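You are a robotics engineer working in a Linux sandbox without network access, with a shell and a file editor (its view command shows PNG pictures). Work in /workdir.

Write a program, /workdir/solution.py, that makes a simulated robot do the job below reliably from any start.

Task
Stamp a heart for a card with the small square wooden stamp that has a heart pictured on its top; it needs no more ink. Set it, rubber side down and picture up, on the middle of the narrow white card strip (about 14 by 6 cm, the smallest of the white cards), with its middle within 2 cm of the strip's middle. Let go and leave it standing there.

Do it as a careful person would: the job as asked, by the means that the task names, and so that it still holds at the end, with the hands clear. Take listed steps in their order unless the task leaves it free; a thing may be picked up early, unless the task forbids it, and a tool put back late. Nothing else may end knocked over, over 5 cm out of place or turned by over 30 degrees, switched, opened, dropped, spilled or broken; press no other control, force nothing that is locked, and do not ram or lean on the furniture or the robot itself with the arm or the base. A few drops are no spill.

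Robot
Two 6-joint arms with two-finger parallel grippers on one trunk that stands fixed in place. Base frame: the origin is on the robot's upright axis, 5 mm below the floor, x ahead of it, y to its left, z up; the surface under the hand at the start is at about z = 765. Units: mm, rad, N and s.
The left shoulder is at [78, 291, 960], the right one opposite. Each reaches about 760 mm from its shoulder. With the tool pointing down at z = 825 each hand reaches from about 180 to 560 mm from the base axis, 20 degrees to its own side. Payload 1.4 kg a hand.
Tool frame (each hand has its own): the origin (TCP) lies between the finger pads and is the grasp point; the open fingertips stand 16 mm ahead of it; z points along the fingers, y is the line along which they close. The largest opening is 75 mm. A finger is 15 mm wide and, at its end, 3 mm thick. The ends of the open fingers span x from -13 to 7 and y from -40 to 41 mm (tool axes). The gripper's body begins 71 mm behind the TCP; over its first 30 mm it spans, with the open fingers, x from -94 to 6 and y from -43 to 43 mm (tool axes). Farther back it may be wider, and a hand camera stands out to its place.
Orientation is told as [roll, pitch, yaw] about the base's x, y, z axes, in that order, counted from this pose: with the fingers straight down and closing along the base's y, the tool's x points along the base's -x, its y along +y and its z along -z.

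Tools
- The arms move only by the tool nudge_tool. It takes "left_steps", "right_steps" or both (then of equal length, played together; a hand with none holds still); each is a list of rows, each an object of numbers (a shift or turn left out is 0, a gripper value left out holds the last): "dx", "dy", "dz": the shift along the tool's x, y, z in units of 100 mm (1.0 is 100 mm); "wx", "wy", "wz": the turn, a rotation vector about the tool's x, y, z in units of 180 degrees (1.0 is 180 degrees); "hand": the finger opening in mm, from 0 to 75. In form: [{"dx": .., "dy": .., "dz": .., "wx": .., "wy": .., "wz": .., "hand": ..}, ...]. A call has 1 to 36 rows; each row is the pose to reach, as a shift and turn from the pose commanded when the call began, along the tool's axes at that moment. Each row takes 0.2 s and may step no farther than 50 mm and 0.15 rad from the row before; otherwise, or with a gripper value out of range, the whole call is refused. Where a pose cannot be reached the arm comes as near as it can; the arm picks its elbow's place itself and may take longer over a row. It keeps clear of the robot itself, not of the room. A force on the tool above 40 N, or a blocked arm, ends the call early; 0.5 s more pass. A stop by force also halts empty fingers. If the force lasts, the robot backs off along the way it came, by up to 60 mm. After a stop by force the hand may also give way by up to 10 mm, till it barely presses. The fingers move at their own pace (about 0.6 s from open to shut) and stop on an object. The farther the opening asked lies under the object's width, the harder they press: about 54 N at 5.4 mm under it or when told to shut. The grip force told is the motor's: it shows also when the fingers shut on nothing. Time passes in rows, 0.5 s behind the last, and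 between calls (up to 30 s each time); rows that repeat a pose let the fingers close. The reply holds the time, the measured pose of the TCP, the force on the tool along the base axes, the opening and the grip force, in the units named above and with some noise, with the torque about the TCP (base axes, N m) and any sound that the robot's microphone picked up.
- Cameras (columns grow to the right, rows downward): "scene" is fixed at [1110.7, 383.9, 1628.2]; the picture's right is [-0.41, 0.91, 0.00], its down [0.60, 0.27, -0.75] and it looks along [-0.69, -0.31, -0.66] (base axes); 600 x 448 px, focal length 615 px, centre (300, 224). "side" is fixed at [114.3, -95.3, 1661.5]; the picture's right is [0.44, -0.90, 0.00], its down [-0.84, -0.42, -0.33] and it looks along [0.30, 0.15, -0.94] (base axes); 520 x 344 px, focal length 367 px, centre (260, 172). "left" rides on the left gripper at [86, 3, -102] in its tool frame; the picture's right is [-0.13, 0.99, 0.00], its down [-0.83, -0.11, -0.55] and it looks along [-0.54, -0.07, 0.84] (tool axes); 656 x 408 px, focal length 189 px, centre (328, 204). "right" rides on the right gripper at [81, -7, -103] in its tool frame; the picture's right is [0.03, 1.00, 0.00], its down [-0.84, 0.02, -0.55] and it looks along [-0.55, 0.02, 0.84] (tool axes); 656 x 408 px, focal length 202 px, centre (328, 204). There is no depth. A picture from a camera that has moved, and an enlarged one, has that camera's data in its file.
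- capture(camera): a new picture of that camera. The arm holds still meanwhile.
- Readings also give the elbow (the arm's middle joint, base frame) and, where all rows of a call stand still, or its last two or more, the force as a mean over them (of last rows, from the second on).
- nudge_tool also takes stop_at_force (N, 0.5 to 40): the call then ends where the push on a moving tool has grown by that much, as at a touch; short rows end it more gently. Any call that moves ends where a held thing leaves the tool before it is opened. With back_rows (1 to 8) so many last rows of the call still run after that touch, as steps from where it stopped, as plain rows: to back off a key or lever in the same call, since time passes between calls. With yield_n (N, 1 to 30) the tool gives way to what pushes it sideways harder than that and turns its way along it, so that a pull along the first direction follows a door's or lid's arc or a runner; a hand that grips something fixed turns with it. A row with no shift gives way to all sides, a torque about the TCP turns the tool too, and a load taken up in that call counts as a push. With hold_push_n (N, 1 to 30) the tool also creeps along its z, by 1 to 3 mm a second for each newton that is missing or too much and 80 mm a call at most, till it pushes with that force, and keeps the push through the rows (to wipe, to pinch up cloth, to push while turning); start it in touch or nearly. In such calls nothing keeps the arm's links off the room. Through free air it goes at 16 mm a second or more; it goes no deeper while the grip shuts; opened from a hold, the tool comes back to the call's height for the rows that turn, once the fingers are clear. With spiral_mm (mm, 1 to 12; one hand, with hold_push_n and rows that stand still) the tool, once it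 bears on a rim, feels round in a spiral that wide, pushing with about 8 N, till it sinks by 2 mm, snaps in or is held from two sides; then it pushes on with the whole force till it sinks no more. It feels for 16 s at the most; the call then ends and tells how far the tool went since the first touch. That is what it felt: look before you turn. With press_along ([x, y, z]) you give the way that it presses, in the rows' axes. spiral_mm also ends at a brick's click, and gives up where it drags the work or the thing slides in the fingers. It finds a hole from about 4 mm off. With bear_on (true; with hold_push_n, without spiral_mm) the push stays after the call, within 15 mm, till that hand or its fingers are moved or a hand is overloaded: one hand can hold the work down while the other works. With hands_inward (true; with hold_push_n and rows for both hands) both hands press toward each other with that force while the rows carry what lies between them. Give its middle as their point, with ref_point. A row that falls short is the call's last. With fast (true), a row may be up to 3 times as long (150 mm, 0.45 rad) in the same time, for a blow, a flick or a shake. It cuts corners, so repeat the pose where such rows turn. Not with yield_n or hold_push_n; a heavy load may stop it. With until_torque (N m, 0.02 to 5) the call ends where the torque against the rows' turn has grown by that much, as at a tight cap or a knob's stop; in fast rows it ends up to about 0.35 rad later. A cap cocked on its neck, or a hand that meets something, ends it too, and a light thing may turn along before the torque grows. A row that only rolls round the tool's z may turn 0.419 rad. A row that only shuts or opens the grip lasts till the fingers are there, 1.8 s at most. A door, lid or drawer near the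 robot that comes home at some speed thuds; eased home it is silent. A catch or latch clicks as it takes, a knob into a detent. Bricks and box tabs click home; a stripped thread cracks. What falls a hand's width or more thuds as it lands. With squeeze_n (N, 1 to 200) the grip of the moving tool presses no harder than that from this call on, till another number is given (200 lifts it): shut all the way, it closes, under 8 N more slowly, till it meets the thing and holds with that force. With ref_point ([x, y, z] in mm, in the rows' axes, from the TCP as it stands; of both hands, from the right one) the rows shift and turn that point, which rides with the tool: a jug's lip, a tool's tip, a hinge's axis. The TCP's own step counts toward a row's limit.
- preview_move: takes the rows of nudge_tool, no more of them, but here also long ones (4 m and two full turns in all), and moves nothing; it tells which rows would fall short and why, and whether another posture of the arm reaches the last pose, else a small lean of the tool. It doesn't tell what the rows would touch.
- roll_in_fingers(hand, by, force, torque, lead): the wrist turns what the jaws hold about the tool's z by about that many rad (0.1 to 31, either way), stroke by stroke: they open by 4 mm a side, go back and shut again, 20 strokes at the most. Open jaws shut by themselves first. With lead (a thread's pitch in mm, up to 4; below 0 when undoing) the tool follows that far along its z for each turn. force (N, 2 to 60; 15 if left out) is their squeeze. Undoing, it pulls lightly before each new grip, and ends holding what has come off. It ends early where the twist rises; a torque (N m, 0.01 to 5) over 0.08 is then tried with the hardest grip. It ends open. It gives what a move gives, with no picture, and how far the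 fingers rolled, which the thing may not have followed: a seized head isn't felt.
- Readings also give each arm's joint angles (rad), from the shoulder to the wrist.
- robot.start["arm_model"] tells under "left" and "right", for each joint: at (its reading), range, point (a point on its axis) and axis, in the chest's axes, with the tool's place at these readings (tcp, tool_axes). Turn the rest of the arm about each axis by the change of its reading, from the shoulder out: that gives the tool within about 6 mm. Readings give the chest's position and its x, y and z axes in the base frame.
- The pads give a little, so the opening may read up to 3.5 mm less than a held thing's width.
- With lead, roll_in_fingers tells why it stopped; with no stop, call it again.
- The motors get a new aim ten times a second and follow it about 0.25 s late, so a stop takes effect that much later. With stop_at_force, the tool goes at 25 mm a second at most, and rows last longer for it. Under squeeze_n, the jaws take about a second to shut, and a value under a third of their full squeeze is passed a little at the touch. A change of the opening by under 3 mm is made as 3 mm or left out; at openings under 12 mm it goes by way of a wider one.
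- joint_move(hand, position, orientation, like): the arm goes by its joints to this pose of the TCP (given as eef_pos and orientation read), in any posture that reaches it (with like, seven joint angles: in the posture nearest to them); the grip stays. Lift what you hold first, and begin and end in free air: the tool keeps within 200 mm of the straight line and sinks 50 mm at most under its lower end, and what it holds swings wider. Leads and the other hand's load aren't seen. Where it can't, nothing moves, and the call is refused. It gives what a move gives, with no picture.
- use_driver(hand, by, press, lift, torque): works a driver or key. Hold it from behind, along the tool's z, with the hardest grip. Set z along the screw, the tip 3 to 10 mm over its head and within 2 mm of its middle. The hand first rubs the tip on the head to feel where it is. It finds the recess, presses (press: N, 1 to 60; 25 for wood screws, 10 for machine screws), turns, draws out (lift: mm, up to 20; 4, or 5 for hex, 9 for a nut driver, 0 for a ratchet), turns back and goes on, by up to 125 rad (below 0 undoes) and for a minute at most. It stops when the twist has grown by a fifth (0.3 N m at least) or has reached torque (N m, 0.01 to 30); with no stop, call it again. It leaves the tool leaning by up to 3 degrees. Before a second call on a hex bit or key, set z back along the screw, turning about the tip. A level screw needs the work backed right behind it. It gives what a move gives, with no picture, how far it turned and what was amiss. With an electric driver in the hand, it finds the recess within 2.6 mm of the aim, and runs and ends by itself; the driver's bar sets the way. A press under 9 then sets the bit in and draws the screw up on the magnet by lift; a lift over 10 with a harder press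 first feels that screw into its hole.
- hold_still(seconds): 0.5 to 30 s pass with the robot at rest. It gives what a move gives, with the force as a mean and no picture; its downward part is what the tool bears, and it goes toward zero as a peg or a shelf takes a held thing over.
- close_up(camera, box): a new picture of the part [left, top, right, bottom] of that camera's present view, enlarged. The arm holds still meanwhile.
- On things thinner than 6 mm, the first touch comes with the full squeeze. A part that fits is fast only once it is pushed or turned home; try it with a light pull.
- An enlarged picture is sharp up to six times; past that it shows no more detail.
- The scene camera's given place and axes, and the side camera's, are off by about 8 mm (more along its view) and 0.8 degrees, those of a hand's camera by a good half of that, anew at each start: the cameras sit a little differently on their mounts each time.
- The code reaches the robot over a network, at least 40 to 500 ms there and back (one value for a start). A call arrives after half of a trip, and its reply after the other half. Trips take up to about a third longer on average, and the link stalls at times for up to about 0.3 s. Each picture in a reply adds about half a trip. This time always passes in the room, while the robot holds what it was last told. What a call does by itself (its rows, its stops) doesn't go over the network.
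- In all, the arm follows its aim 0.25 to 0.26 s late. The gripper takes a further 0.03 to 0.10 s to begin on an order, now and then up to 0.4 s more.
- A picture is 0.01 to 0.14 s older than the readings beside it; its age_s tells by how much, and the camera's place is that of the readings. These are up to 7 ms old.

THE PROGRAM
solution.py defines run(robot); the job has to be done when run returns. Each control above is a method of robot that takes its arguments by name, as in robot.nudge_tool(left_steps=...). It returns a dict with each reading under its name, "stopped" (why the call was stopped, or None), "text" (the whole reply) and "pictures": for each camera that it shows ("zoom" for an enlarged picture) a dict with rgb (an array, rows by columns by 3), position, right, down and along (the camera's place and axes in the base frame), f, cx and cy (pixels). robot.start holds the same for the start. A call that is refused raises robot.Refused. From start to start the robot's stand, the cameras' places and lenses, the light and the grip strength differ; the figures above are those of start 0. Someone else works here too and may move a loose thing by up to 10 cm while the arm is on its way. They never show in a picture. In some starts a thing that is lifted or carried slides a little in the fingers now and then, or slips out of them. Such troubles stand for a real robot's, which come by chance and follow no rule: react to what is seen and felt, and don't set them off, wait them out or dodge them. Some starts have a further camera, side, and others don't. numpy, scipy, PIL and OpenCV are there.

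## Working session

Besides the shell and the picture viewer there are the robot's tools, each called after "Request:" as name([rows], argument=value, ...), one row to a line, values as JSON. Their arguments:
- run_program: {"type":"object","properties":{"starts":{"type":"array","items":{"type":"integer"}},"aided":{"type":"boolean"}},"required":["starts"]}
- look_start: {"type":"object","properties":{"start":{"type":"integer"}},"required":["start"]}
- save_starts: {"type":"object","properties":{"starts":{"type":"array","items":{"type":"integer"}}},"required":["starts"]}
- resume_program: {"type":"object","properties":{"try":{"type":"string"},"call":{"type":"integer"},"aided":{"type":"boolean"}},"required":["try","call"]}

Start 0 reads:
t: 0.0
left_eef_pos: [298.5, 150.4, 962.4]
left_orientation: [0.009, 0.002, -0.002]
left_wrist_force: [-0.2, -0.3, 0.3]
left_ft_torque: [-0.02, -0.03, -0.02]
left_finger_gap: 75.1
left_gripper_force: 0.0
left_joint angles: [0.49, 0.188, 0.0, 1.689, 1.269, 1.578, 0.489]
left_elbow: [121.0, 266.9, 1218.8]
right_eef_pos: [299.7, -146.0, 962.9]
right_orientation: [0.005, 0.002, 0.0]
right_wrist_force: [0.3, -0.8, -0.1]
right_ft_torque: [0.03, 0.0, 0.02]
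right_finger_gap: 75.1
right_gripper_force: 0.2
right_joint angles: [0.494, 0.192, 0.0, 1.682, 1.265, 1.566, 0.496]
right_elbow: [122.0, -265.9, 1218.9]
chest position: [-0.0, -0.1, 960.2]
chest axes: [[1.0, -0.0001, 0.0], [0.0001, 1.0, 0.0], [0.0, 0.0, 1.0]]
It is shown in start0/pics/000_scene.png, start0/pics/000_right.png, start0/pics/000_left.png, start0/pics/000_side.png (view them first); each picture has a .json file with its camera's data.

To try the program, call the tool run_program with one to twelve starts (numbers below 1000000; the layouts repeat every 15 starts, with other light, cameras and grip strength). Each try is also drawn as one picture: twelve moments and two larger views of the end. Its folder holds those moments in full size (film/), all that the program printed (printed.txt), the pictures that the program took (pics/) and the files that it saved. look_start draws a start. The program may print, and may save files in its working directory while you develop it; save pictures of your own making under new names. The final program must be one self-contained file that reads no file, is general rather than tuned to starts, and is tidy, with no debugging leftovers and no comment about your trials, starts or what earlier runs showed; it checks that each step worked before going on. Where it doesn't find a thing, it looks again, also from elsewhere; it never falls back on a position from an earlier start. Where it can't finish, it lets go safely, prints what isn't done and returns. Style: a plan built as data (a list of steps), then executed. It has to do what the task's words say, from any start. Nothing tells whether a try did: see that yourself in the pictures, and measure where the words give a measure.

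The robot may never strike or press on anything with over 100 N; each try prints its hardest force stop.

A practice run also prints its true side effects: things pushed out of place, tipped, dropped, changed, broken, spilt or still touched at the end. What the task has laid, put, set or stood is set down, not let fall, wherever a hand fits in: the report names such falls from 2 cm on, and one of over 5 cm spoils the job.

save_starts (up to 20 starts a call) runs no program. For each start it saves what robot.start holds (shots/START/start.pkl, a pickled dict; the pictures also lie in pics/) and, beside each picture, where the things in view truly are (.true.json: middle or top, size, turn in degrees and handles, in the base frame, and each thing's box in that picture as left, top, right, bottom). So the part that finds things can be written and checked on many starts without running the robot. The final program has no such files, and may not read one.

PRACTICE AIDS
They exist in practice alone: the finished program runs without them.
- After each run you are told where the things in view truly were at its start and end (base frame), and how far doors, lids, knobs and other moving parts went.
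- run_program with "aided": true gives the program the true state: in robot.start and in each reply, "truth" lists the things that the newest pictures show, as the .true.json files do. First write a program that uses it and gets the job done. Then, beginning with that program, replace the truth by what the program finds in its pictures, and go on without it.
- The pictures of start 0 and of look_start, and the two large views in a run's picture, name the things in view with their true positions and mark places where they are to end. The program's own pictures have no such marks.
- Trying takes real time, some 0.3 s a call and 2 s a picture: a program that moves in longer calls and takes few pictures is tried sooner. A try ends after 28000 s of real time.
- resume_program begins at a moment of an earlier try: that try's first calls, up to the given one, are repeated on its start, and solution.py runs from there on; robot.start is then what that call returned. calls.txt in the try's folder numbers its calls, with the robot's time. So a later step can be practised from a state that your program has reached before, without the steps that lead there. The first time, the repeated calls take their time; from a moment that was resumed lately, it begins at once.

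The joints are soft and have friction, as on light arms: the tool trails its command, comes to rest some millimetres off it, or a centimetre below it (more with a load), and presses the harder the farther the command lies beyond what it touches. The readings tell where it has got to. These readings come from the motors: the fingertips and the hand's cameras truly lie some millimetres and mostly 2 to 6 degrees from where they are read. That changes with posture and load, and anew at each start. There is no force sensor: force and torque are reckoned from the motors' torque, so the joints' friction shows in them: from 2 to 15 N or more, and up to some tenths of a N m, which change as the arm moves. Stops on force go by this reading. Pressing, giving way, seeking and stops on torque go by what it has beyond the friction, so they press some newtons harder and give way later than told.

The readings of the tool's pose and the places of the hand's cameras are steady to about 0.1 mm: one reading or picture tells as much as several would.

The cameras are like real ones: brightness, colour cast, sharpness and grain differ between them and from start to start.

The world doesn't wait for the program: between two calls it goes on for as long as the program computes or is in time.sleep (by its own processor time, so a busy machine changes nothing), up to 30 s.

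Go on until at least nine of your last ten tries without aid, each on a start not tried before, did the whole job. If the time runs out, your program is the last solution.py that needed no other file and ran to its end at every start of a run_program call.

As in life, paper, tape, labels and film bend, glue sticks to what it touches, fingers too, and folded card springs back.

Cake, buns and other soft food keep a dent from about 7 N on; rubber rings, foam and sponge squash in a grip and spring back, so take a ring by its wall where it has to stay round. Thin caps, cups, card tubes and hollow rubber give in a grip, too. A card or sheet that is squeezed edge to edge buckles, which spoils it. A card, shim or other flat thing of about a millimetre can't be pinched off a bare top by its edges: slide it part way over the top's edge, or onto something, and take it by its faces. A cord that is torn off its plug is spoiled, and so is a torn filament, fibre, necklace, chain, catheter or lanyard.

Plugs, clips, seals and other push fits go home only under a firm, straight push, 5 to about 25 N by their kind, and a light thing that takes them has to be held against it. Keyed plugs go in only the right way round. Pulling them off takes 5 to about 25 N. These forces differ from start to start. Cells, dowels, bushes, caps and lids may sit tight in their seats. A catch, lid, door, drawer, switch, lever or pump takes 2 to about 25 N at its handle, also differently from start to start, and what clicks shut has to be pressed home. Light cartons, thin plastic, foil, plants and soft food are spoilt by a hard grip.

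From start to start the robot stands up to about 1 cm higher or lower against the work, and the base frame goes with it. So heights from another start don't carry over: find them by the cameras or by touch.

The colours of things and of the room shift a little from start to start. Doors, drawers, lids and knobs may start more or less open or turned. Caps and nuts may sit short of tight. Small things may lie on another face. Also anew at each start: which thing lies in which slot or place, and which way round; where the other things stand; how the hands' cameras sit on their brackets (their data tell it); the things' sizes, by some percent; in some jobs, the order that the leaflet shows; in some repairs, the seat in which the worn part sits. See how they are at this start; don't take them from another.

```bash
cd /workdir; ls -R . | head -50; cat start0/pics/*.json; nproc
```

```text
.:
pics
start0

./pics:

./start0:
pics

./start0/pics:
000_left.json
000_left.png
000_right.json
000_right.png
000_scene.json
000_scene.png
000_side.json
000_side.png
{"position": [212.6, 151.4, 1064.4], "right": [0.132, 0.9912, 0.0093], "down": [0.8304, -0.1157, 0.545], "along": [0.5414, -0.0643, -0.8384], "f": 189.1, "cx": 328.0, "cy": 204.0, "age_s": 0.049}{"position": [218.4, -154.0, 1064.5], "right": [-0.0283, 0.9995, 0.0089], "down": [0.838, 0.0189, 0.5452], "along": [0.5449, 0.023, -0.8383], "f": 201.6, "cx": 328.0, "cy": 204.0, "age_s": 0.031}{"position": [1110.7, 383.9, 1628.2], "right": [-0.4053, 0.9142, 0.0], "down": [0.6013, 0.2666, -0.7533], "along": [-0.6886, -0.3053, -0.6577], "f": 615.4, "cx": 300.0, "cy": 224.0, "age_s": 0.028}{"position": [114.3, -95.3, 1661.5], "right": [0.4441, -0.896, 0.0], "down": [-0.8448, -0.4187, -0.3332], "along": [0.2985, 0.148, -0.9429], "f": 367.0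, "cx": 260.0, "cy": 172.0, "age_s": 0.043}2
```

View /workdir/start0/pics/000_scene.png

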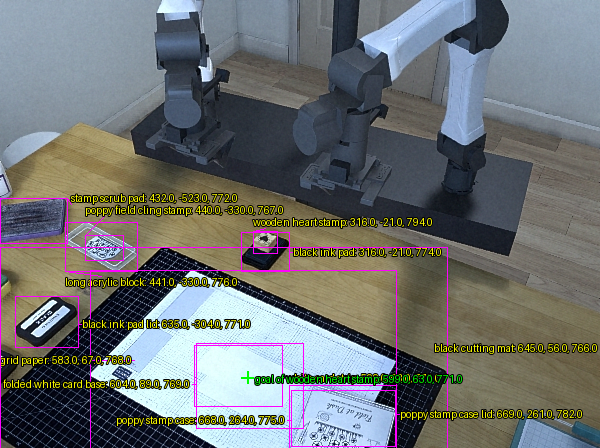

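View /workdir/start0/pics/000_right.png

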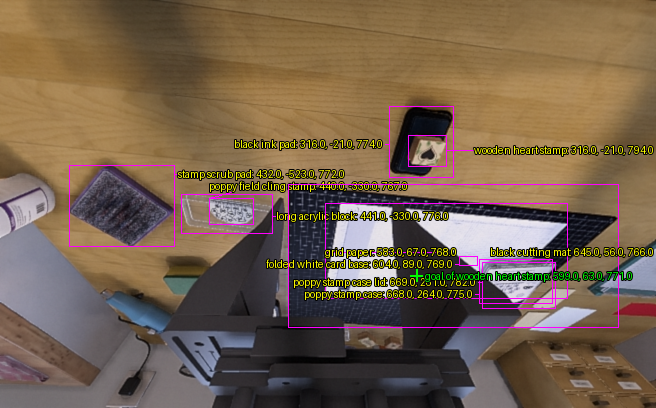

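View /workdir/start0/pics/000_left.png

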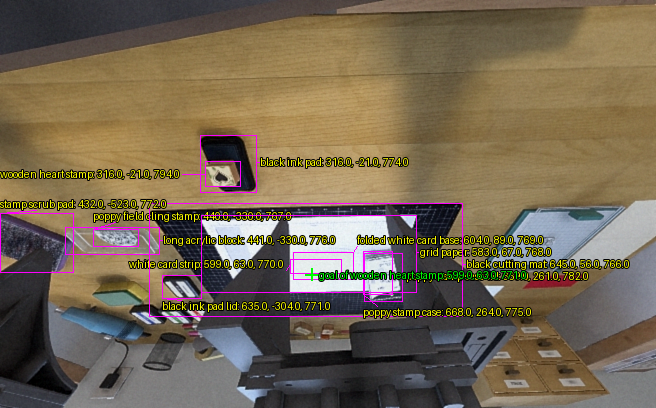

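View /workdir/start0/pics/000_side.png

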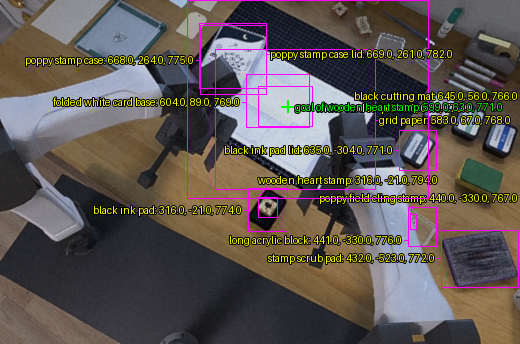

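Request:
save_starts(starts=[0,1,2,3,4,5,6,7,8,9,10,11,12,13,14,15,16,17,18,19])

```text
shots/0: start.pkl, pics/000_scene.true.json, pics/000_right.true.json, pics/000_left.true.json, pics/000_side.true.json
shots/1: start.pkl, pics/000_scene.true.json, pics/000_right.true.json, pics/000_left.true.json, pics/000_side.true.json
shots/2: start.pkl, pics/000_scene.true.json, pics/000_right.true.json, pics/000_left.true.json, pics/000_side.true.json
shots/3: start.pkl, pics/000_scene.true.json, pics/000_right.true.json, pics/000_left.true.json, pics/000_side.true.json
shots/4: start.pkl, pics/000_scene.true.json, pics/000_right.true.json, pics/000_left.true.json, pics/000_side.true.json
shots/5: start.pkl, pics/000_scene.true.json, pics/000_right.true.json, pics/000_left.true.json, pics/000_side.true.json
shots/6: start.pkl, pics/000_scene.true.json, pics/000_right.true.json, pics/000_left.true.json, pics/000_side.true.json
shots/7: start.pkl, pics/000_scene.true.json, pics/000_right.true.json, pics/000_left.true.json, pics/000_side.true.json
shots/8: start.pkl, pics/000_scene.true.json, pics/000_right.true.json, pics/000_left.true.json, pics/000_side.true.json
shots/9: start.pkl, pics/000_scene.true.json, pics/000_right.true.json, pics/000_left.true.json, pics/000_side.true.json
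shots/10: start.pkl, pics/000_scene.true.json, pics/000_right.true.json, pics/000_left.true.json, pics/000_side.true.json
shots/11: start.pkl, pics/000_scene.true.json, pics/000_right.true.json, pics/000_left.true.json, pics/000_side.true.json
shots/12: start.pkl, pics/000_scene.true.json, pics/000_right.true.json, pics/000_left.true.json, pics/000_side.true.json
shots/13: start.pkl, pics/000_scene.true.json, pics/000_right.true.json, pics/000_left.true.json, pics/000_side.true.json
shots/14: start.pkl, pics/000_scene.true.json, pics/000_right.true.json, pics/000_left.true.json, pics/000_side.true.json
shots/15: start.pkl, pics/000_scene.true.json, pics/000_right.true.json, pics/000_left.true.json, pics/000_side.true.json
shots/16: start.pkl, pics/000_scene.true.json, pics/000_right.true.json, pics/000_left.true.json, pics/000_side.true.json
shots/17: start.pkl, pics/000_scene.true.json, pics/000_right.true.json, pics/000_left.true.json, pics/000_side.true.json
shots/18: start.pkl, pics/000_scene.true.json, pics/000_right.true.json, pics/000_left.true.json, pics/000_side.true.json
shots/19: start.pkl, pics/000_scene.true.json, pics/000_right.true.json, pics/000_left.true.json, pics/000_side.true.json
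```

```bash
cd /workdir; ls shots/0 shots/0/pics; cat shots/0/pics/000_left.true.json; python3 -c "
import pickle
s=pickle.load(open('shots/0/start.pkl','rb'))
for k,v in s.items():
    if k!='pictures': print(k,v)
print({k:{a:(b if a!='rgb' else b.shape) for a,b in v.items()} for k,v in s['pictures'].items()})
"; python3 -c "import cv2,scipy,numpy;print(cv2.__version__,scipy.__version__,numpy.__version__)"; pip list 2>/dev/null
```

```text
shots/0:
pics
start.pkl

shots/0/pics:
000_left.json
000_left.png
000_left.true.json
000_right.json
000_right.png
000_right.true.json
000_scene.json
000_scene.png
000_scene.true.json
000_side.json
000_side.png
000_side.true.json
{"time_s": 0.0, "things": [{"name": "wooden heart stamp", "centre": [316.0, -21.0, 794.0], "size": [35.0, 33.0, 23.0], "yaw": -96.0, "tilt": 0, "foot_top_z": [783.0, 806.0], "box": [205, 161, 240, 186]}, {"name": "white card strip", "centre": [599.0, 63.0, 770.0], "corners": [[618.0, -10.0, 770.0], [637.0, 128.0, 771.0], [580.0, 136.0, 770.0], [561.0, -2.0, 770.0]], "top_z": 771.0, "own_corners": [[580.0, 136.0, 770.0], [561.0, -2.0, 770.0], [618.0, -10.0, 770.0], [637.0, 128.0, 771.0]], "lies_open": 1.0, "box": [290, 259, 341, 273]}, {"name": "black ink pad", "centre": [316.0, -21.0, 774.0], "size": [66.0, 97.0, 18.0], "yaw": -96.0, "tilt": 0, "foot_top_z": [765.0, 783.0], "box": [200, 135, 256, 192]}, {"name": "long acrylic block", "centre": [441.0, -330.0, 776.0], "size": [148.0, 59.0, 16.0], "yaw": -101.0, "tilt": 0, "foot_top_z": [768.0, 785.0], "box": [65, 227, 159, 254]}, {"name": "poppy field cling stamp", "centre": [440.0, -330.0, 767.0], "size": [76.0, 50.0, 4.0], "yaw": 79.0, "tilt": 180, "foot_top_z": [765.0, 769.0], "box": [93, 229, 138, 246]}, {"name": "grid paper", "centre": [583.0, 67.0, 768.0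], "corners": [[697.0, -163.0, 768.0], [747.0, 266.0, 768.0], [469.0, 298.0, 768.0], [420.0, -131.0, 768.0]], "top_z": 768.0, "own_corners": [[469.0, 298.0, 768.0], [420.0, -131.0, 768.0], [697.0, -163.0, 768.0], [747.0, 266.0, 768.0]], "lies_open": 1.0, "box": [201, 215, 416, 292]}, {"name": "folded white card base", "centre": [604.0, 89.0, 769.0], "corners": [[652.0, 13.0, 769.0], [669.0, 152.0, 769.0], [561.0, 165.0, 768.0], [545.0, 26.0, 768.0]], "top_z": 770.0, "own_corners": [[562.0, 165.0, 770.0], [545.0, 26.0, 770.0], [545.0, 26.0, 768.0], [561.0, 165.0, 768.0]], "lies_open": 0.52, "box": [293, 252, 353, 279]}, {"name": "black cutting mat", "centre": [645.0, 56.0, 766.0], "size": [610.0, 457.0, 3.0], "yaw": -97.0, "tilt": 0, "foot_top_z": [765.0, 768.0], "box": [149, 203, 462, 316]}, {"name": "black ink pad lid", "centre": [635.0, -304.0, 771.0], "size": [65.0, 96.0, 13.0], "yaw": -98.0, "tilt": 0, "foot_top_z": [765.0, 778.0], "box": [162, 275, 201, 298]}, {"name": "poppy stamp case lid", "centre": [669.0, 261.0, 782.0], "handles": [[673.0, 197.0, 782.0]], "moves": "turns", "axis": [-1.0, -0.08, 0.0], "pivot": [663.0, 332.0, 782.0], "now": -0.0, "shut_open": [0.0, 184.0], "box": [364, 253, 402, 301]}, {"name": "poppy stamp case", "centre": [668.0, 264.0, 775.0], "size": [137.0, 195.0, 13.0], "yaw": -86.0, "tilt": 0, "foot_top_z": [768.0, 781.0], "box": [363, 251, 392, 294]}, {"name": "stamp scrub pad", "centre": [432.0, -523.0, 772.0], "size": [150.0, 112.0, 15.0], "yaw": -54.0, "tilt": 0, "foot_top_z": [765.0, 780.0], "box": [0, 213, 73, 272]}]}stopped None
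text t: 0.0
left_eef_pos: [298.5, 150.4, 962.4]
left_orientation: [0.009, 0.002, -0.002]
left_wrist_force: [-0.2, -0.3, 0.3]
left_ft_torque: [-0.02, -0.03, -0.02]
left_finger_gap: 75.1
left_gripper_force: 0.0
left_joint angles: [0.49, 0.188, 0.0, 1.689, 1.269, 1.578, 0.489]
left_elbow: [121.0, 266.9, 1218.8]
right_eef_pos: [299.7, -146.0, 962.9]
right_orientation: [0.005, 0.002, 0.0]
right_wrist_force: [0.3, -0.8, -0.1]
right_ft_torque: [0.03, 0.0, 0.02]
right_finger_gap: 75.1
right_gripper_force: 0.2
right_joint angles: [0.494, 0.192, 0.0, 1.682, 1.265, 1.566, 0.496]
right_elbow: [122.0, -265.9, 1218.9]
chest position: [-0.0, -0.1, 960.2]
chest axes: [[1.0, -0.0001, 0.0], [0.0001, 1.0, 0.0], [0.0, 0.0, 1.0]]
t 0.0
left_eef_pos [298.5, 150.4, 962.4]
left_orientation [0.009, 0.002, -0.002]
left_wrist_force [-0.2, -0.3, 0.3]
left_ft_torque [-0.02, -0.03, -0.02]
left_finger_gap 75.1
left_gripper_force 0.0
left_joint angles [0.49, 0.188, 0.0, 1.689, 1.269, 1.578, 0.489]
left_elbow [121.0, 266.9, 1218.8]
right_eef_pos [299.7, -146.0, 962.9]
right_orientation [0.005, 0.002, 0.0]
right_wrist_force [0.3, -0.8, -0.1]
right_ft_torque [0.03, 0.0, 0.02]
right_finger_gap 75.1
right_gripper_force 0.2
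right_joint angles [0.494, 0.192, 0.0, 1.682, 1.265, 1.566, 0.496]
right_elbow [122.0, -265.9, 1218.9]
chest position [-0.0, -0.1, 960.2]
chest axes [[1.0, -0.0001, 0.0], [0.0001, 1.0, 0.0], [0.0, 0.0, 1.0]]
arm_model {'left': {'at': [0.49096, 0.18762, 0.0, 1.68983, 1.2692, 1.57725, 0.48887], 'range': [[-2.58309, 3.01942], [-1.53589, 2.05949], [0.0, 0.0], [0.03491, 3.05433], [-1.53589, 1.53589], [0.03491, 3.10669], [-2.05949, 2.05949]], 'point': [[60.0, 300.0, -40.9], [77.6, 290.5, 0.0], [77.6, 290.5, 0.0], [121.1, 267.3, 259.4], [343.0, 148.7, 242.6], [377.5, 130.3, 168.4], [342.7, 149.2, 133.3]], 'axis': [[0.0, 0.0, -1.0], [0.4714, 0.8819, 0.0], [0.0, 0.0, 0.0], [0.4714, 0.8819, 0.0], [0.4714, 0.8819, 0.0], [0.8819, -0.4714, -0.005], [0.0014, -0.008, 1.0]], 'slides': [False, False, False, False, False, False, False], 'tcp': [298.5, 150.3, 2.4], 'tool_axes': [[-1.0, 0.002, 0.0014], [0.002, 1.0, 0.008], [-0.0014, 0.008, -1.0]]}, 'right': {'at': [0.4948, 0.19286, 0.0, 1.68162, 1.26554, 1.56591, 0.49498], 'range': [[-2.58309, 3.01942], [-1.53589, 2.05949], [0.0, 0.0], [0.03491, 3.05433], [-1.53589, 1.53589], [0.03491, 3.10669], [-2.05949, 2.05949]], 'point': [[60.0, -300.0, -40.9], [77.6, -290.5, 0.0], [77.6, -290.5, 0.0], [122.1, -266.5, 259.1], [343.7, -146.9, 243.1], [378.5, -128.1, 169.2], [343.7, -146.7, 133.8]], 'axis': [[0.0, 0.0, 1.0], [-0.4748, 0.8801, 0.0], [0.0, 0.0, 0.0], [-0.4748, 0.8801, 0.0], [-0.4748, 0.8801, 0.0], [-0.8801, -0.4748, -0.0015], [-0.001, 0.0051, -1.0]], 'slides': [False, False, False, False, False, False, False], 'tcp': [299.6, -146.1, 2.9], 'tool_axes': [[-1.0, 0.0001, 0.001], [0.0001, 1.0, 0.0051], [-0.001, 0.0051, -1.0]]}}
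{'scene': {'position': array([1110.7,  383.9, 1628.2]), 'right': array([-0.4053,  0.9142,  0.    ]), 'down': array([ 0.6013,  0.2666, -0.7533]), 'along': array([-0.6886, -0.3053, -0.6577]), 'f': 615.4, 'cx': 300.0, 'cy': 224.0, 'age_s': 0.028, 'rgb': (448, 600, 3)}, 'right': {'position': array([ 218.4, -154. , 1064.5]), 'right': array([-0.0283,  0.9995,  0.0089]), 'down': array([0.838 , 0.0189, 0.5452]), 'along': array([ 0.5449,  0.023 , -0.8383]), 'f': 201.6, 'cx': 328.0, 'cy': 204.0, 'age_s': 0.031, 'rgb': (408, 656, 3)}, 'left': {'position': array([ 212.6,  151.4, 1064.4]), 'right': array([0.132 , 0.9912, 0.0093]), 'down': array([ 0.8304, -0.1157,  0.545 ]), 'along': array([ 0.5414, -0.0643, -0.8384]), 'f': 189.1, 'cx': 328.0, 'cy': 204.0, 'age_s': 0.049, 'rgb': (408, 656, 3)}, 'side': {'position': array([ 114.3,  -95.3, 1661.5]), 'right': array([ 0.4441, -0.896 ,  0.    ]), 'down': array([-0.8448, -0.4187, -0.3332]), 'along': array([ 0.2985,  0.148 , -0.9429]), 'f': 367.0, 'cx': 260.0, 'cy': 172.0, 'age_s': 0.043, 'rgb': (344, 520, 3)}}
4.12.0 1.16.1 2.3.5
```

```bash
cd /workdir; cat > tt.py <<'E'
import json,glob,pickle,numpy as np
def truth(i):
    T={}
    for f in glob.glob(f'shots/{i}/pics/*.true.json'):
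        for t in json.load(open(f))['things']: T[t['name']]=t
    return T
def start(i): return pickle.load(open(f'shots/{i}/start.pkl','rb'))
E
python3 -c "
from tt import *
for i in range(20):
    T=truth(i); s=start(i)
    st=T['wooden heart stamp']; w=T.get('white card strip'); b=T.get('folded white card base'); g=T.get('grid paper');p=T.get('black ink pad')
    c=np.array(w['corners']); 
    print(i, st['centre'],st['size'],st['yaw'],st['tilt'],st['foot_top_z'],'pad',p['centre'],p['yaw'],'strip',w['centre'],np.round(np.linalg.norm(c[1]-c[0])),np.round(np.linalg.norm(c[2]-c[1])),'base',b and b['centre'],'grid',g and g['centre'], list(s['pictures']))
for i in range(20):
    T=truth(i); s=start(i)
    print(i,s['left_eef_pos'],s['right_eef_pos'],s['pictures']['scene']['position'],s['pictures']['scene']['f'],s['pictures']['side']['position'],s['pictures']['left']['f'],s['pictures']['right']['f'], sorted(T))
"
python3 -c "
from PIL import Image
for cam in ['scene','left','side']:
  for k in range(2):
    ims=[Image.open(f'shots/{i}/pics/000_{cam}.png') for i in range(k*9,k*9+9)]
    w,h=ims[0].size
    w=max(i.size[0] for i in ims);h=max(i.size[1] for i in ims)
    M=Image.new('RGB',(w*3,h*3))
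    for j,im in enumerate(ims): M.paste(im,(j%3*w,j//3*h))
    M.save(f'm_{cam}{k}.png')
"
```

```text
0 [316.0, -21.0, 794.0] [35.0, 33.0, 23.0] -96.0 0 [783.0, 806.0] pad [316.0, -21.0, 774.0] -96.0 strip [599.0, 63.0, 770.0] 139.0 58.0 base [604.0, 89.0, 769.0] grid [583.0, 67.0, 768.0] ['scene', 'right', 'left', 'side']
1 [299.0, 50.0, 798.0] [35.0, 33.0, 23.0] -84.0 0 [787.0, 810.0] pad [299.0, 50.0, 778.0] -84.0 strip [558.0, 194.0, 774.0] 141.0 56.0 base [557.0, 220.0, 773.0] grid [541.0, 194.0, 772.0] ['scene', 'right', 'left', 'side']
2 [326.0, -61.0, 797.0] [35.0, 33.0, 23.0] -91.0 0 [785.0, 808.0] pad [326.0, -61.0, 776.0] -91.0 strip [600.0, 50.0, 772.0] 139.0 57.0 base [602.0, 76.0, 771.0] grid [584.0, 52.0, 771.0] ['scene', 'right', 'left', 'side']
3 [319.0, -10.0, 780.0] [35.0, 33.0, 23.0] -94.0 0 [769.0, 792.0] pad [319.0, -10.0, 760.0] -94.0 strip [599.0, 85.0, 756.0] 140.0 57.0 base [603.0, 111.0, 755.0] grid [583.0, 88.0, 754.0] ['scene', 'right', 'left', 'side']
4 [343.0, 0.0, 784.0] [35.0, 33.0, 23.0] -86.0 0 [773.0, 795.0] pad [343.0, 0.0, 764.0] -86.0 strip [608.0, 132.0, 760.0] 139.0 57.0 base [608.0, 159.0, 759.0] grid [591.0, 134.0, 758.0] ['scene', 'right', 'left', 'side']
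5 [365.0, 20.0, 783.0] [35.0, 33.0, 23.0] -91.0 0 [771.0, 794.0] pad [365.0, 20.0, 762.0] -91.0 strip [640.0, 129.0, 758.0] 140.0 57.0 base [643.0, 156.0, 757.0] grid [624.0, 132.0, 756.0] ['scene', 'right', 'left', 'side']
6 [285.0, 14.0, 797.0] [35.0, 33.0, 23.0] -86.0 0 [786.0, 809.0] pad [285.0, 14.0, 777.0] -86.0 strip [550.0, 146.0, 773.0] 140.0 57.0 base [550.0, 172.0, 772.0] grid [533.0, 147.0, 771.0] ['scene', 'right', 'left', 'side']
7 [300.0, -40.0, 797.0] [35.0, 33.0, 23.0] -89.0 0 [786.0, 808.0] pad [300.0, -40.0, 777.0] -89.0 strip [570.0, 79.0, 773.0] 140.0 57.0 base [572.0, 106.0, 772.0] grid [554.0, 81.0, 771.0] ['scene', 'right', 'left', 'side']
8 [290.0, 51.0, 790.0] [35.0, 33.0, 23.0] -86.0 0 [779.0, 802.0] pad [290.0, 51.0, 770.0] -86.0 strip [552.0, 187.0, 766.0] 139.0 57.0 base [552.0, 214.0, 765.0] grid [536.0, 188.0, 764.0] ['scene', 'right', 'left', 'side']
9 [334.0, -82.0, 780.0] [35.0, 33.0, 23.0] -96.0 0 [768.0, 791.0] pad [334.0, -82.0, 759.0] -96.0 strip [617.0, 4.0, 755.0] 140.0 56.0 base [622.0, 30.0, 754.0] grid [601.0, 8.0, 753.0] ['scene', 'right', 'left', 'side']
10 [355.0, 27.0, 784.0] [35.0, 33.0, 23.0] -88.0 0 [772.0, 795.0] pad [355.0, 27.0, 763.0] -88.0 strip [623.0, 152.0, 759.0] 140.0 58.0 base [624.0, 178.0, 758.0] grid [606.0, 153.0, 758.0] ['scene', 'right', 'left', 'side']
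11 [328.0, -60.0, 792.0] [35.0, 33.0, 23.0] -96.0 0 [780.0, 803.0] pad [328.0, -60.0, 771.0] -96.0 strip [610.0, 29.0, 767.0] 140.0 57.0 base [614.0, 55.0, 766.0] grid [594.0, 33.0, 766.0] ['scene', 'right', 'left', 'side']
12 [315.0, -68.0, 790.0] [35.0, 33.0, 23.0] -93.0 0 [778.0, 801.0] pad [315.0, -68.0, 769.0] -93.0 strip [593.0, 32.0, 765.0] 140.0 57.0 base [597.0, 59.0, 764.0] grid [577.0, 35.0, 763.0] ['scene', 'right', 'left', 'side']
13 [355.0, -6.0, 798.0] [35.0, 33.0, 23.0] -95.0 0 [787.0, 810.0] pad [355.0, -6.0, 778.0] -95.0 strip [636.0, 86.0, 774.0] 140.0 57.0 base [641.0, 112.0, 773.0] grid [620.0, 90.0, 772.0] ['scene', 'right', 'left', 'side']
14 [353.0, -5.0, 798.0] [35.0, 33.0, 23.0] -95.0 0 [787.0, 810.0] pad [353.0, -5.0, 778.0] -95.0 strip [634.0, 84.0, 774.0] 139.0 57.0 base [639.0, 111.0, 773.0] grid [618.0, 88.0, 772.0] ['scene', 'right', 'left', 'side']
15 [316.0, -21.0, 794.0] [35.0, 33.0, 23.0] -96.0 0 [783.0, 806.0] pad [316.0, -21.0, 774.0] -96.0 strip [599.0, 63.0, 770.0] 139.0 58.0 base [604.0, 89.0, 769.0] grid [583.0, 67.0, 768.0] ['scene', 'right', 'left', 'side']
16 [299.0, 50.0, 798.0] [35.0, 33.0, 23.0] -84.0 0 [787.0, 810.0] pad [299.0, 50.0, 778.0] -84.0 strip [558.0, 194.0, 774.0] 141.0 56.0 base [557.0, 220.0, 773.0] grid [541.0, 194.0, 772.0] ['scene', 'right', 'left', 'side']
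17 [326.0, -61.0, 797.0] [35.0, 33.0, 23.0] -91.0 0 [785.0, 808.0] pad [326.0, -61.0, 776.0] -91.0 strip [600.0, 50.0, 772.0] 139.0 57.0 base [602.0, 76.0, 771.0] grid [584.0, 52.0, 771.0] ['scene', 'right', 'left', 'side']
18 [319.0, -10.0, 780.0] [35.0, 33.0, 23.0] -94.0 0 [769.0, 792.0] pad [319.0, -10.0, 760.0] -94.0 strip [599.0, 85.0, 756.0] 140.0 57.0 base [603.0, 111.0, 755.0] grid [583.0, 88.0, 754.0] ['scene', 'right', 'left', 'side']
19 [343.0, 1.0, 784.0] [35.0, 33.0, 23.0] -86.0 0 [773.0, 795.0] pad [343.0, 1.0, 764.0] -86.0 strip [608.0, 133.0, 760.0] 140.0 57.0 base [608.0, 159.0, 759.0] grid [591.0, 134.0, 758.0] ['scene', 'right', 'left', 'side']
0 [298.5, 150.4, 962.4] [299.7, -146.0, 962.9] [1110.7  383.9 1628.2] 615.4 [ 114.3  -95.3 1661.5] 189.1 201.6 ['black cutting mat', 'black ink pad', 'black ink pad lid', 'folded white card base', 'grid paper', 'long acrylic block', 'poppy field cling stamp', 'poppy stamp case', 'poppy stamp case lid', 'stamp scrub pad', 'white card strip', 'wooden heart stamp']
1 [284.9, 273.6, 1006.5] [271.6, -10.8, 967.4] [ 805.4  316.3 1466. ] 477.4 [ 243.3  239.  2033. ] 211.3 181.9 ['black cutting mat', 'black ink pad', 'folded white card base', 'grid paper', 'long acrylic block', 'poppy field cling stamp', 'poppy stamp case', 'poppy stamp case lid', 'white card strip', 'wooden heart stamp']
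2 [310.5, 119.2, 966.2] [309.9, -121.6, 999.1] [  31.8 -893.5 1509.8] 615.4 [ 251.5   69.5 1684.3] 184.5 194.9 ['black cutting mat', 'black ink pad', 'folded white card base', 'grid paper', 'long acrylic block', 'poppy field cling stamp', 'poppy stamp case', 'poppy stamp case lid', 'white card strip', 'wooden heart stamp']
3 [338.9, 205.3, 974.0] [322.5, -79.9, 949.3] [ 959.    52.7 1342.2] 505.7 [ 135.8   47.2 1644.8] 204.8 206.4 ['black cutting mat', 'black ink pad', 'black ink pad lid', 'folded white card base', 'grid paper', 'long acrylic block', 'poppy field cling stamp', 'poppy stamp case', 'poppy stamp case lid', 'white card strip', 'wooden heart stamp']
4 [340.1, 198.7, 952.3] [268.8, -49.2, 952.7] [  10.9  643.8 1279.5] 615.4 [ 219.3   95.5 1665.8] 205.9 211.9 ['black cutting mat', 'black ink pad', 'dragonfly cling stamp', 'folded white card base', 'grid paper', 'long acrylic block', 'poppy field cling stamp', 'poppy stamp case', 'poppy stamp case lid', 'white card strip', 'wooden heart stamp']
5 [312.5, 238.9, 950.8] [324.1, -86.7, 951.7] [ 922.2  350.4 1366.6] 498.0 [ 155.1  -31.5 1638.7] 173.9 213.9 ['black cutting mat', 'black ink pad', 'black ink pad lid', 'folded white card base', 'grid paper', 'long acrylic block', 'poppy field cling stamp', 'poppy stamp case', 'poppy stamp case lid', 'white card strip', 'wooden heart stamp']
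6 [329.6, 259.7, 965.5] [321.7, -84.1, 966.0] [ 691.6  294.  1541.4] 477.5 [ 113.  -153.2 1628. ] 199.6 184.6 ['black cutting mat', 'black ink pad', 'black ink pad lid', 'folded white card base', 'grid paper', 'long acrylic block', 'plywood gift tag', 'poppy field cling stamp', 'poppy stamp case', 'poppy stamp case lid', 'stamp scrub pad', 'white card strip', 'wooden heart stamp']
7 [253.3, 98.8, 1013.7] [313.0, -117.0, 966.2] [1028.1  262.2 1741.9] 615.4 [ -48.6 -239.7 1966.1] 181.9 191.1 ['black cutting mat', 'black ink pad', 'black ink pad lid', 'folded white card base', 'grid paper', 'long acrylic block', 'poppy field cling stamp', 'white card strip', 'wooden heart stamp']
8 [292.5, 265.5, 958.9] [267.9, -55.1, 959.5] [  56.5  653.5 1388.6] 615.4 [ 127.1   98.1 1665.7] 175.3 187.4 ['black cutting mat', 'black ink pad', 'black ink pad lid', 'folded white card base', 'grid paper', 'long acrylic block', 'poppy field cling stamp', 'poppy stamp case', 'poppy stamp case lid', 'white card strip', 'wooden heart stamp']
9 [325.6, 78.9, 948.3] [291.6, -161.9, 1001.0] [ 843.2  191.5 1446. ] 495.9 [ 123.5  -14.3 2007.2] 181.1 194.5 ['black cutting mat', 'black ink pad', 'folded white card base', 'grid paper', 'long acrylic block', 'poppy field cling stamp', 'poppy stamp case', 'poppy stamp case lid', 'white card strip', 'wooden heart stamp']
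10 [334.2, 211.4, 952.2] [361.9, -470.4, 953.2] [ 973.5 -392.1 1462.2] 615.4 [ 148.3 -122.2 1743.9] 205.5 172.3 ['black cutting mat', 'black ink pad', 'dragonfly cling stamp', 'folded white card base', 'grid paper', 'long acrylic block', 'poppy field cling stamp', 'poppy stamp case', 'poppy stamp case lid', 'sponge', 'stamp cleaner spray', 'stamp scrub pad', 'white card strip', 'wooden heart stamp']
11 [303.6, 141.9, 1012.2] [288.4, -165.6, 1001.6] [1066.4 -289.6 1725.8] 615.4 [ 153.1  -96.8 1661.8] 187.2 184.5 ['black cutting mat', 'black ink pad', 'folded white card base', 'grid paper', 'long acrylic block', 'poppy field cling stamp', 'poppy stamp case lid', 'white card strip', 'wooden heart stamp']
12 [260.8, 82.7, 990.2] [299.4, -145.2, 1010.5] [ 865.2  -60.9 1466.8] 494.5 [ 215.1  -22.4 1681.7] 209.5 182.9 ['black cutting mat', 'black ink pad', 'folded white card base', 'grid paper', 'long acrylic block', 'poppy field cling stamp', 'white card strip', 'wooden heart stamp']
13 [302.7, 137.1, 967.9] [318.1, -96.9, 967.4] [ 821.8    9.3 1553.9] 482.8 [ 143.5  -65.2 1663.6] 188.5 174.2 ['black cutting mat', 'black ink pad', 'folded white card base', 'grid paper', 'long acrylic block', 'poppy field cling stamp', 'white card strip', 'wooden heart stamp']
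14 [302.9, 136.2, 967.8] [316.8, -101.2, 967.3] [1011.6  123.6 1333. ] 510.5 [ 126.7   17.  1665. ] 194.0 194.8 ['black cutting mat', 'black ink pad', 'folded white card base', 'grid paper', 'long acrylic block', 'poppy field cling stamp', 'white card strip', 'wooden heart stamp']
15 [297.0, 151.1, 1014.0] [305.7, -130.7, 963.5] [ 970.1   64.  1344.2] 506.7 [  63.8   24.8 1647.3] 201.7 179.8 ['black cutting mat', 'black ink pad', 'black ink pad lid', 'folded white card base', 'grid paper', 'long acrylic block', 'poppy field cling stamp', 'white card strip', 'wooden heart stamp']
16 [311.7, 288.7, 966.9] [272.7, -17.0, 966.9] [ 868.2  319.3 1399.4] 492.4 [  90.1  173.3 1659.1] 204.6 198.0 ['black cutting mat', 'black ink pad', 'folded white card base', 'grid paper', 'long acrylic block', 'poppy field cling stamp', 'poppy stamp case', 'poppy stamp case lid', 'white card strip', 'wooden heart stamp']
17 [307.8, 131.1, 966.0] [348.8, -182.8, 965.3] [ 859.8 -159.4 1473. ] 537.9 [ 127.7  -62.3 1667.2] 208.3 171.5 ['black cutting mat', 'black ink pad', 'black ink pad lid', 'folded white card base', 'grid paper', 'long acrylic block', 'poppy field cling stamp', 'poppy stamp case', 'poppy stamp case lid', 'stamp scrub pad', 'white card strip', 'wooden heart stamp']
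18 [331.6, 216.5, 949.3] [314.5, -108.1, 983.3] [ 875.   -62.2 1433.2] 504.8 [  58.8  114.6 1618.2] 180.8 173.3 ['black cutting mat', 'black ink pad', 'black ink pad lid', 'folded white card base', 'grid paper', 'long acrylic block', 'poppy field cling stamp', 'poppy stamp case', 'poppy stamp case lid', 'white card strip', 'wooden heart stamp']
19 [282.9, 176.6, 1025.3] [323.5, -77.1, 952.9] [ 923.5   72.1 1420.4] 500.8 [  86.2  -27.5 1629.6] 174.5 170.8 ['black cutting mat', 'black ink pad', 'folded white card base', 'grid paper', 'long acrylic block', 'poppy field cling stamp', 'white card strip', 'wooden heart stamp']
```

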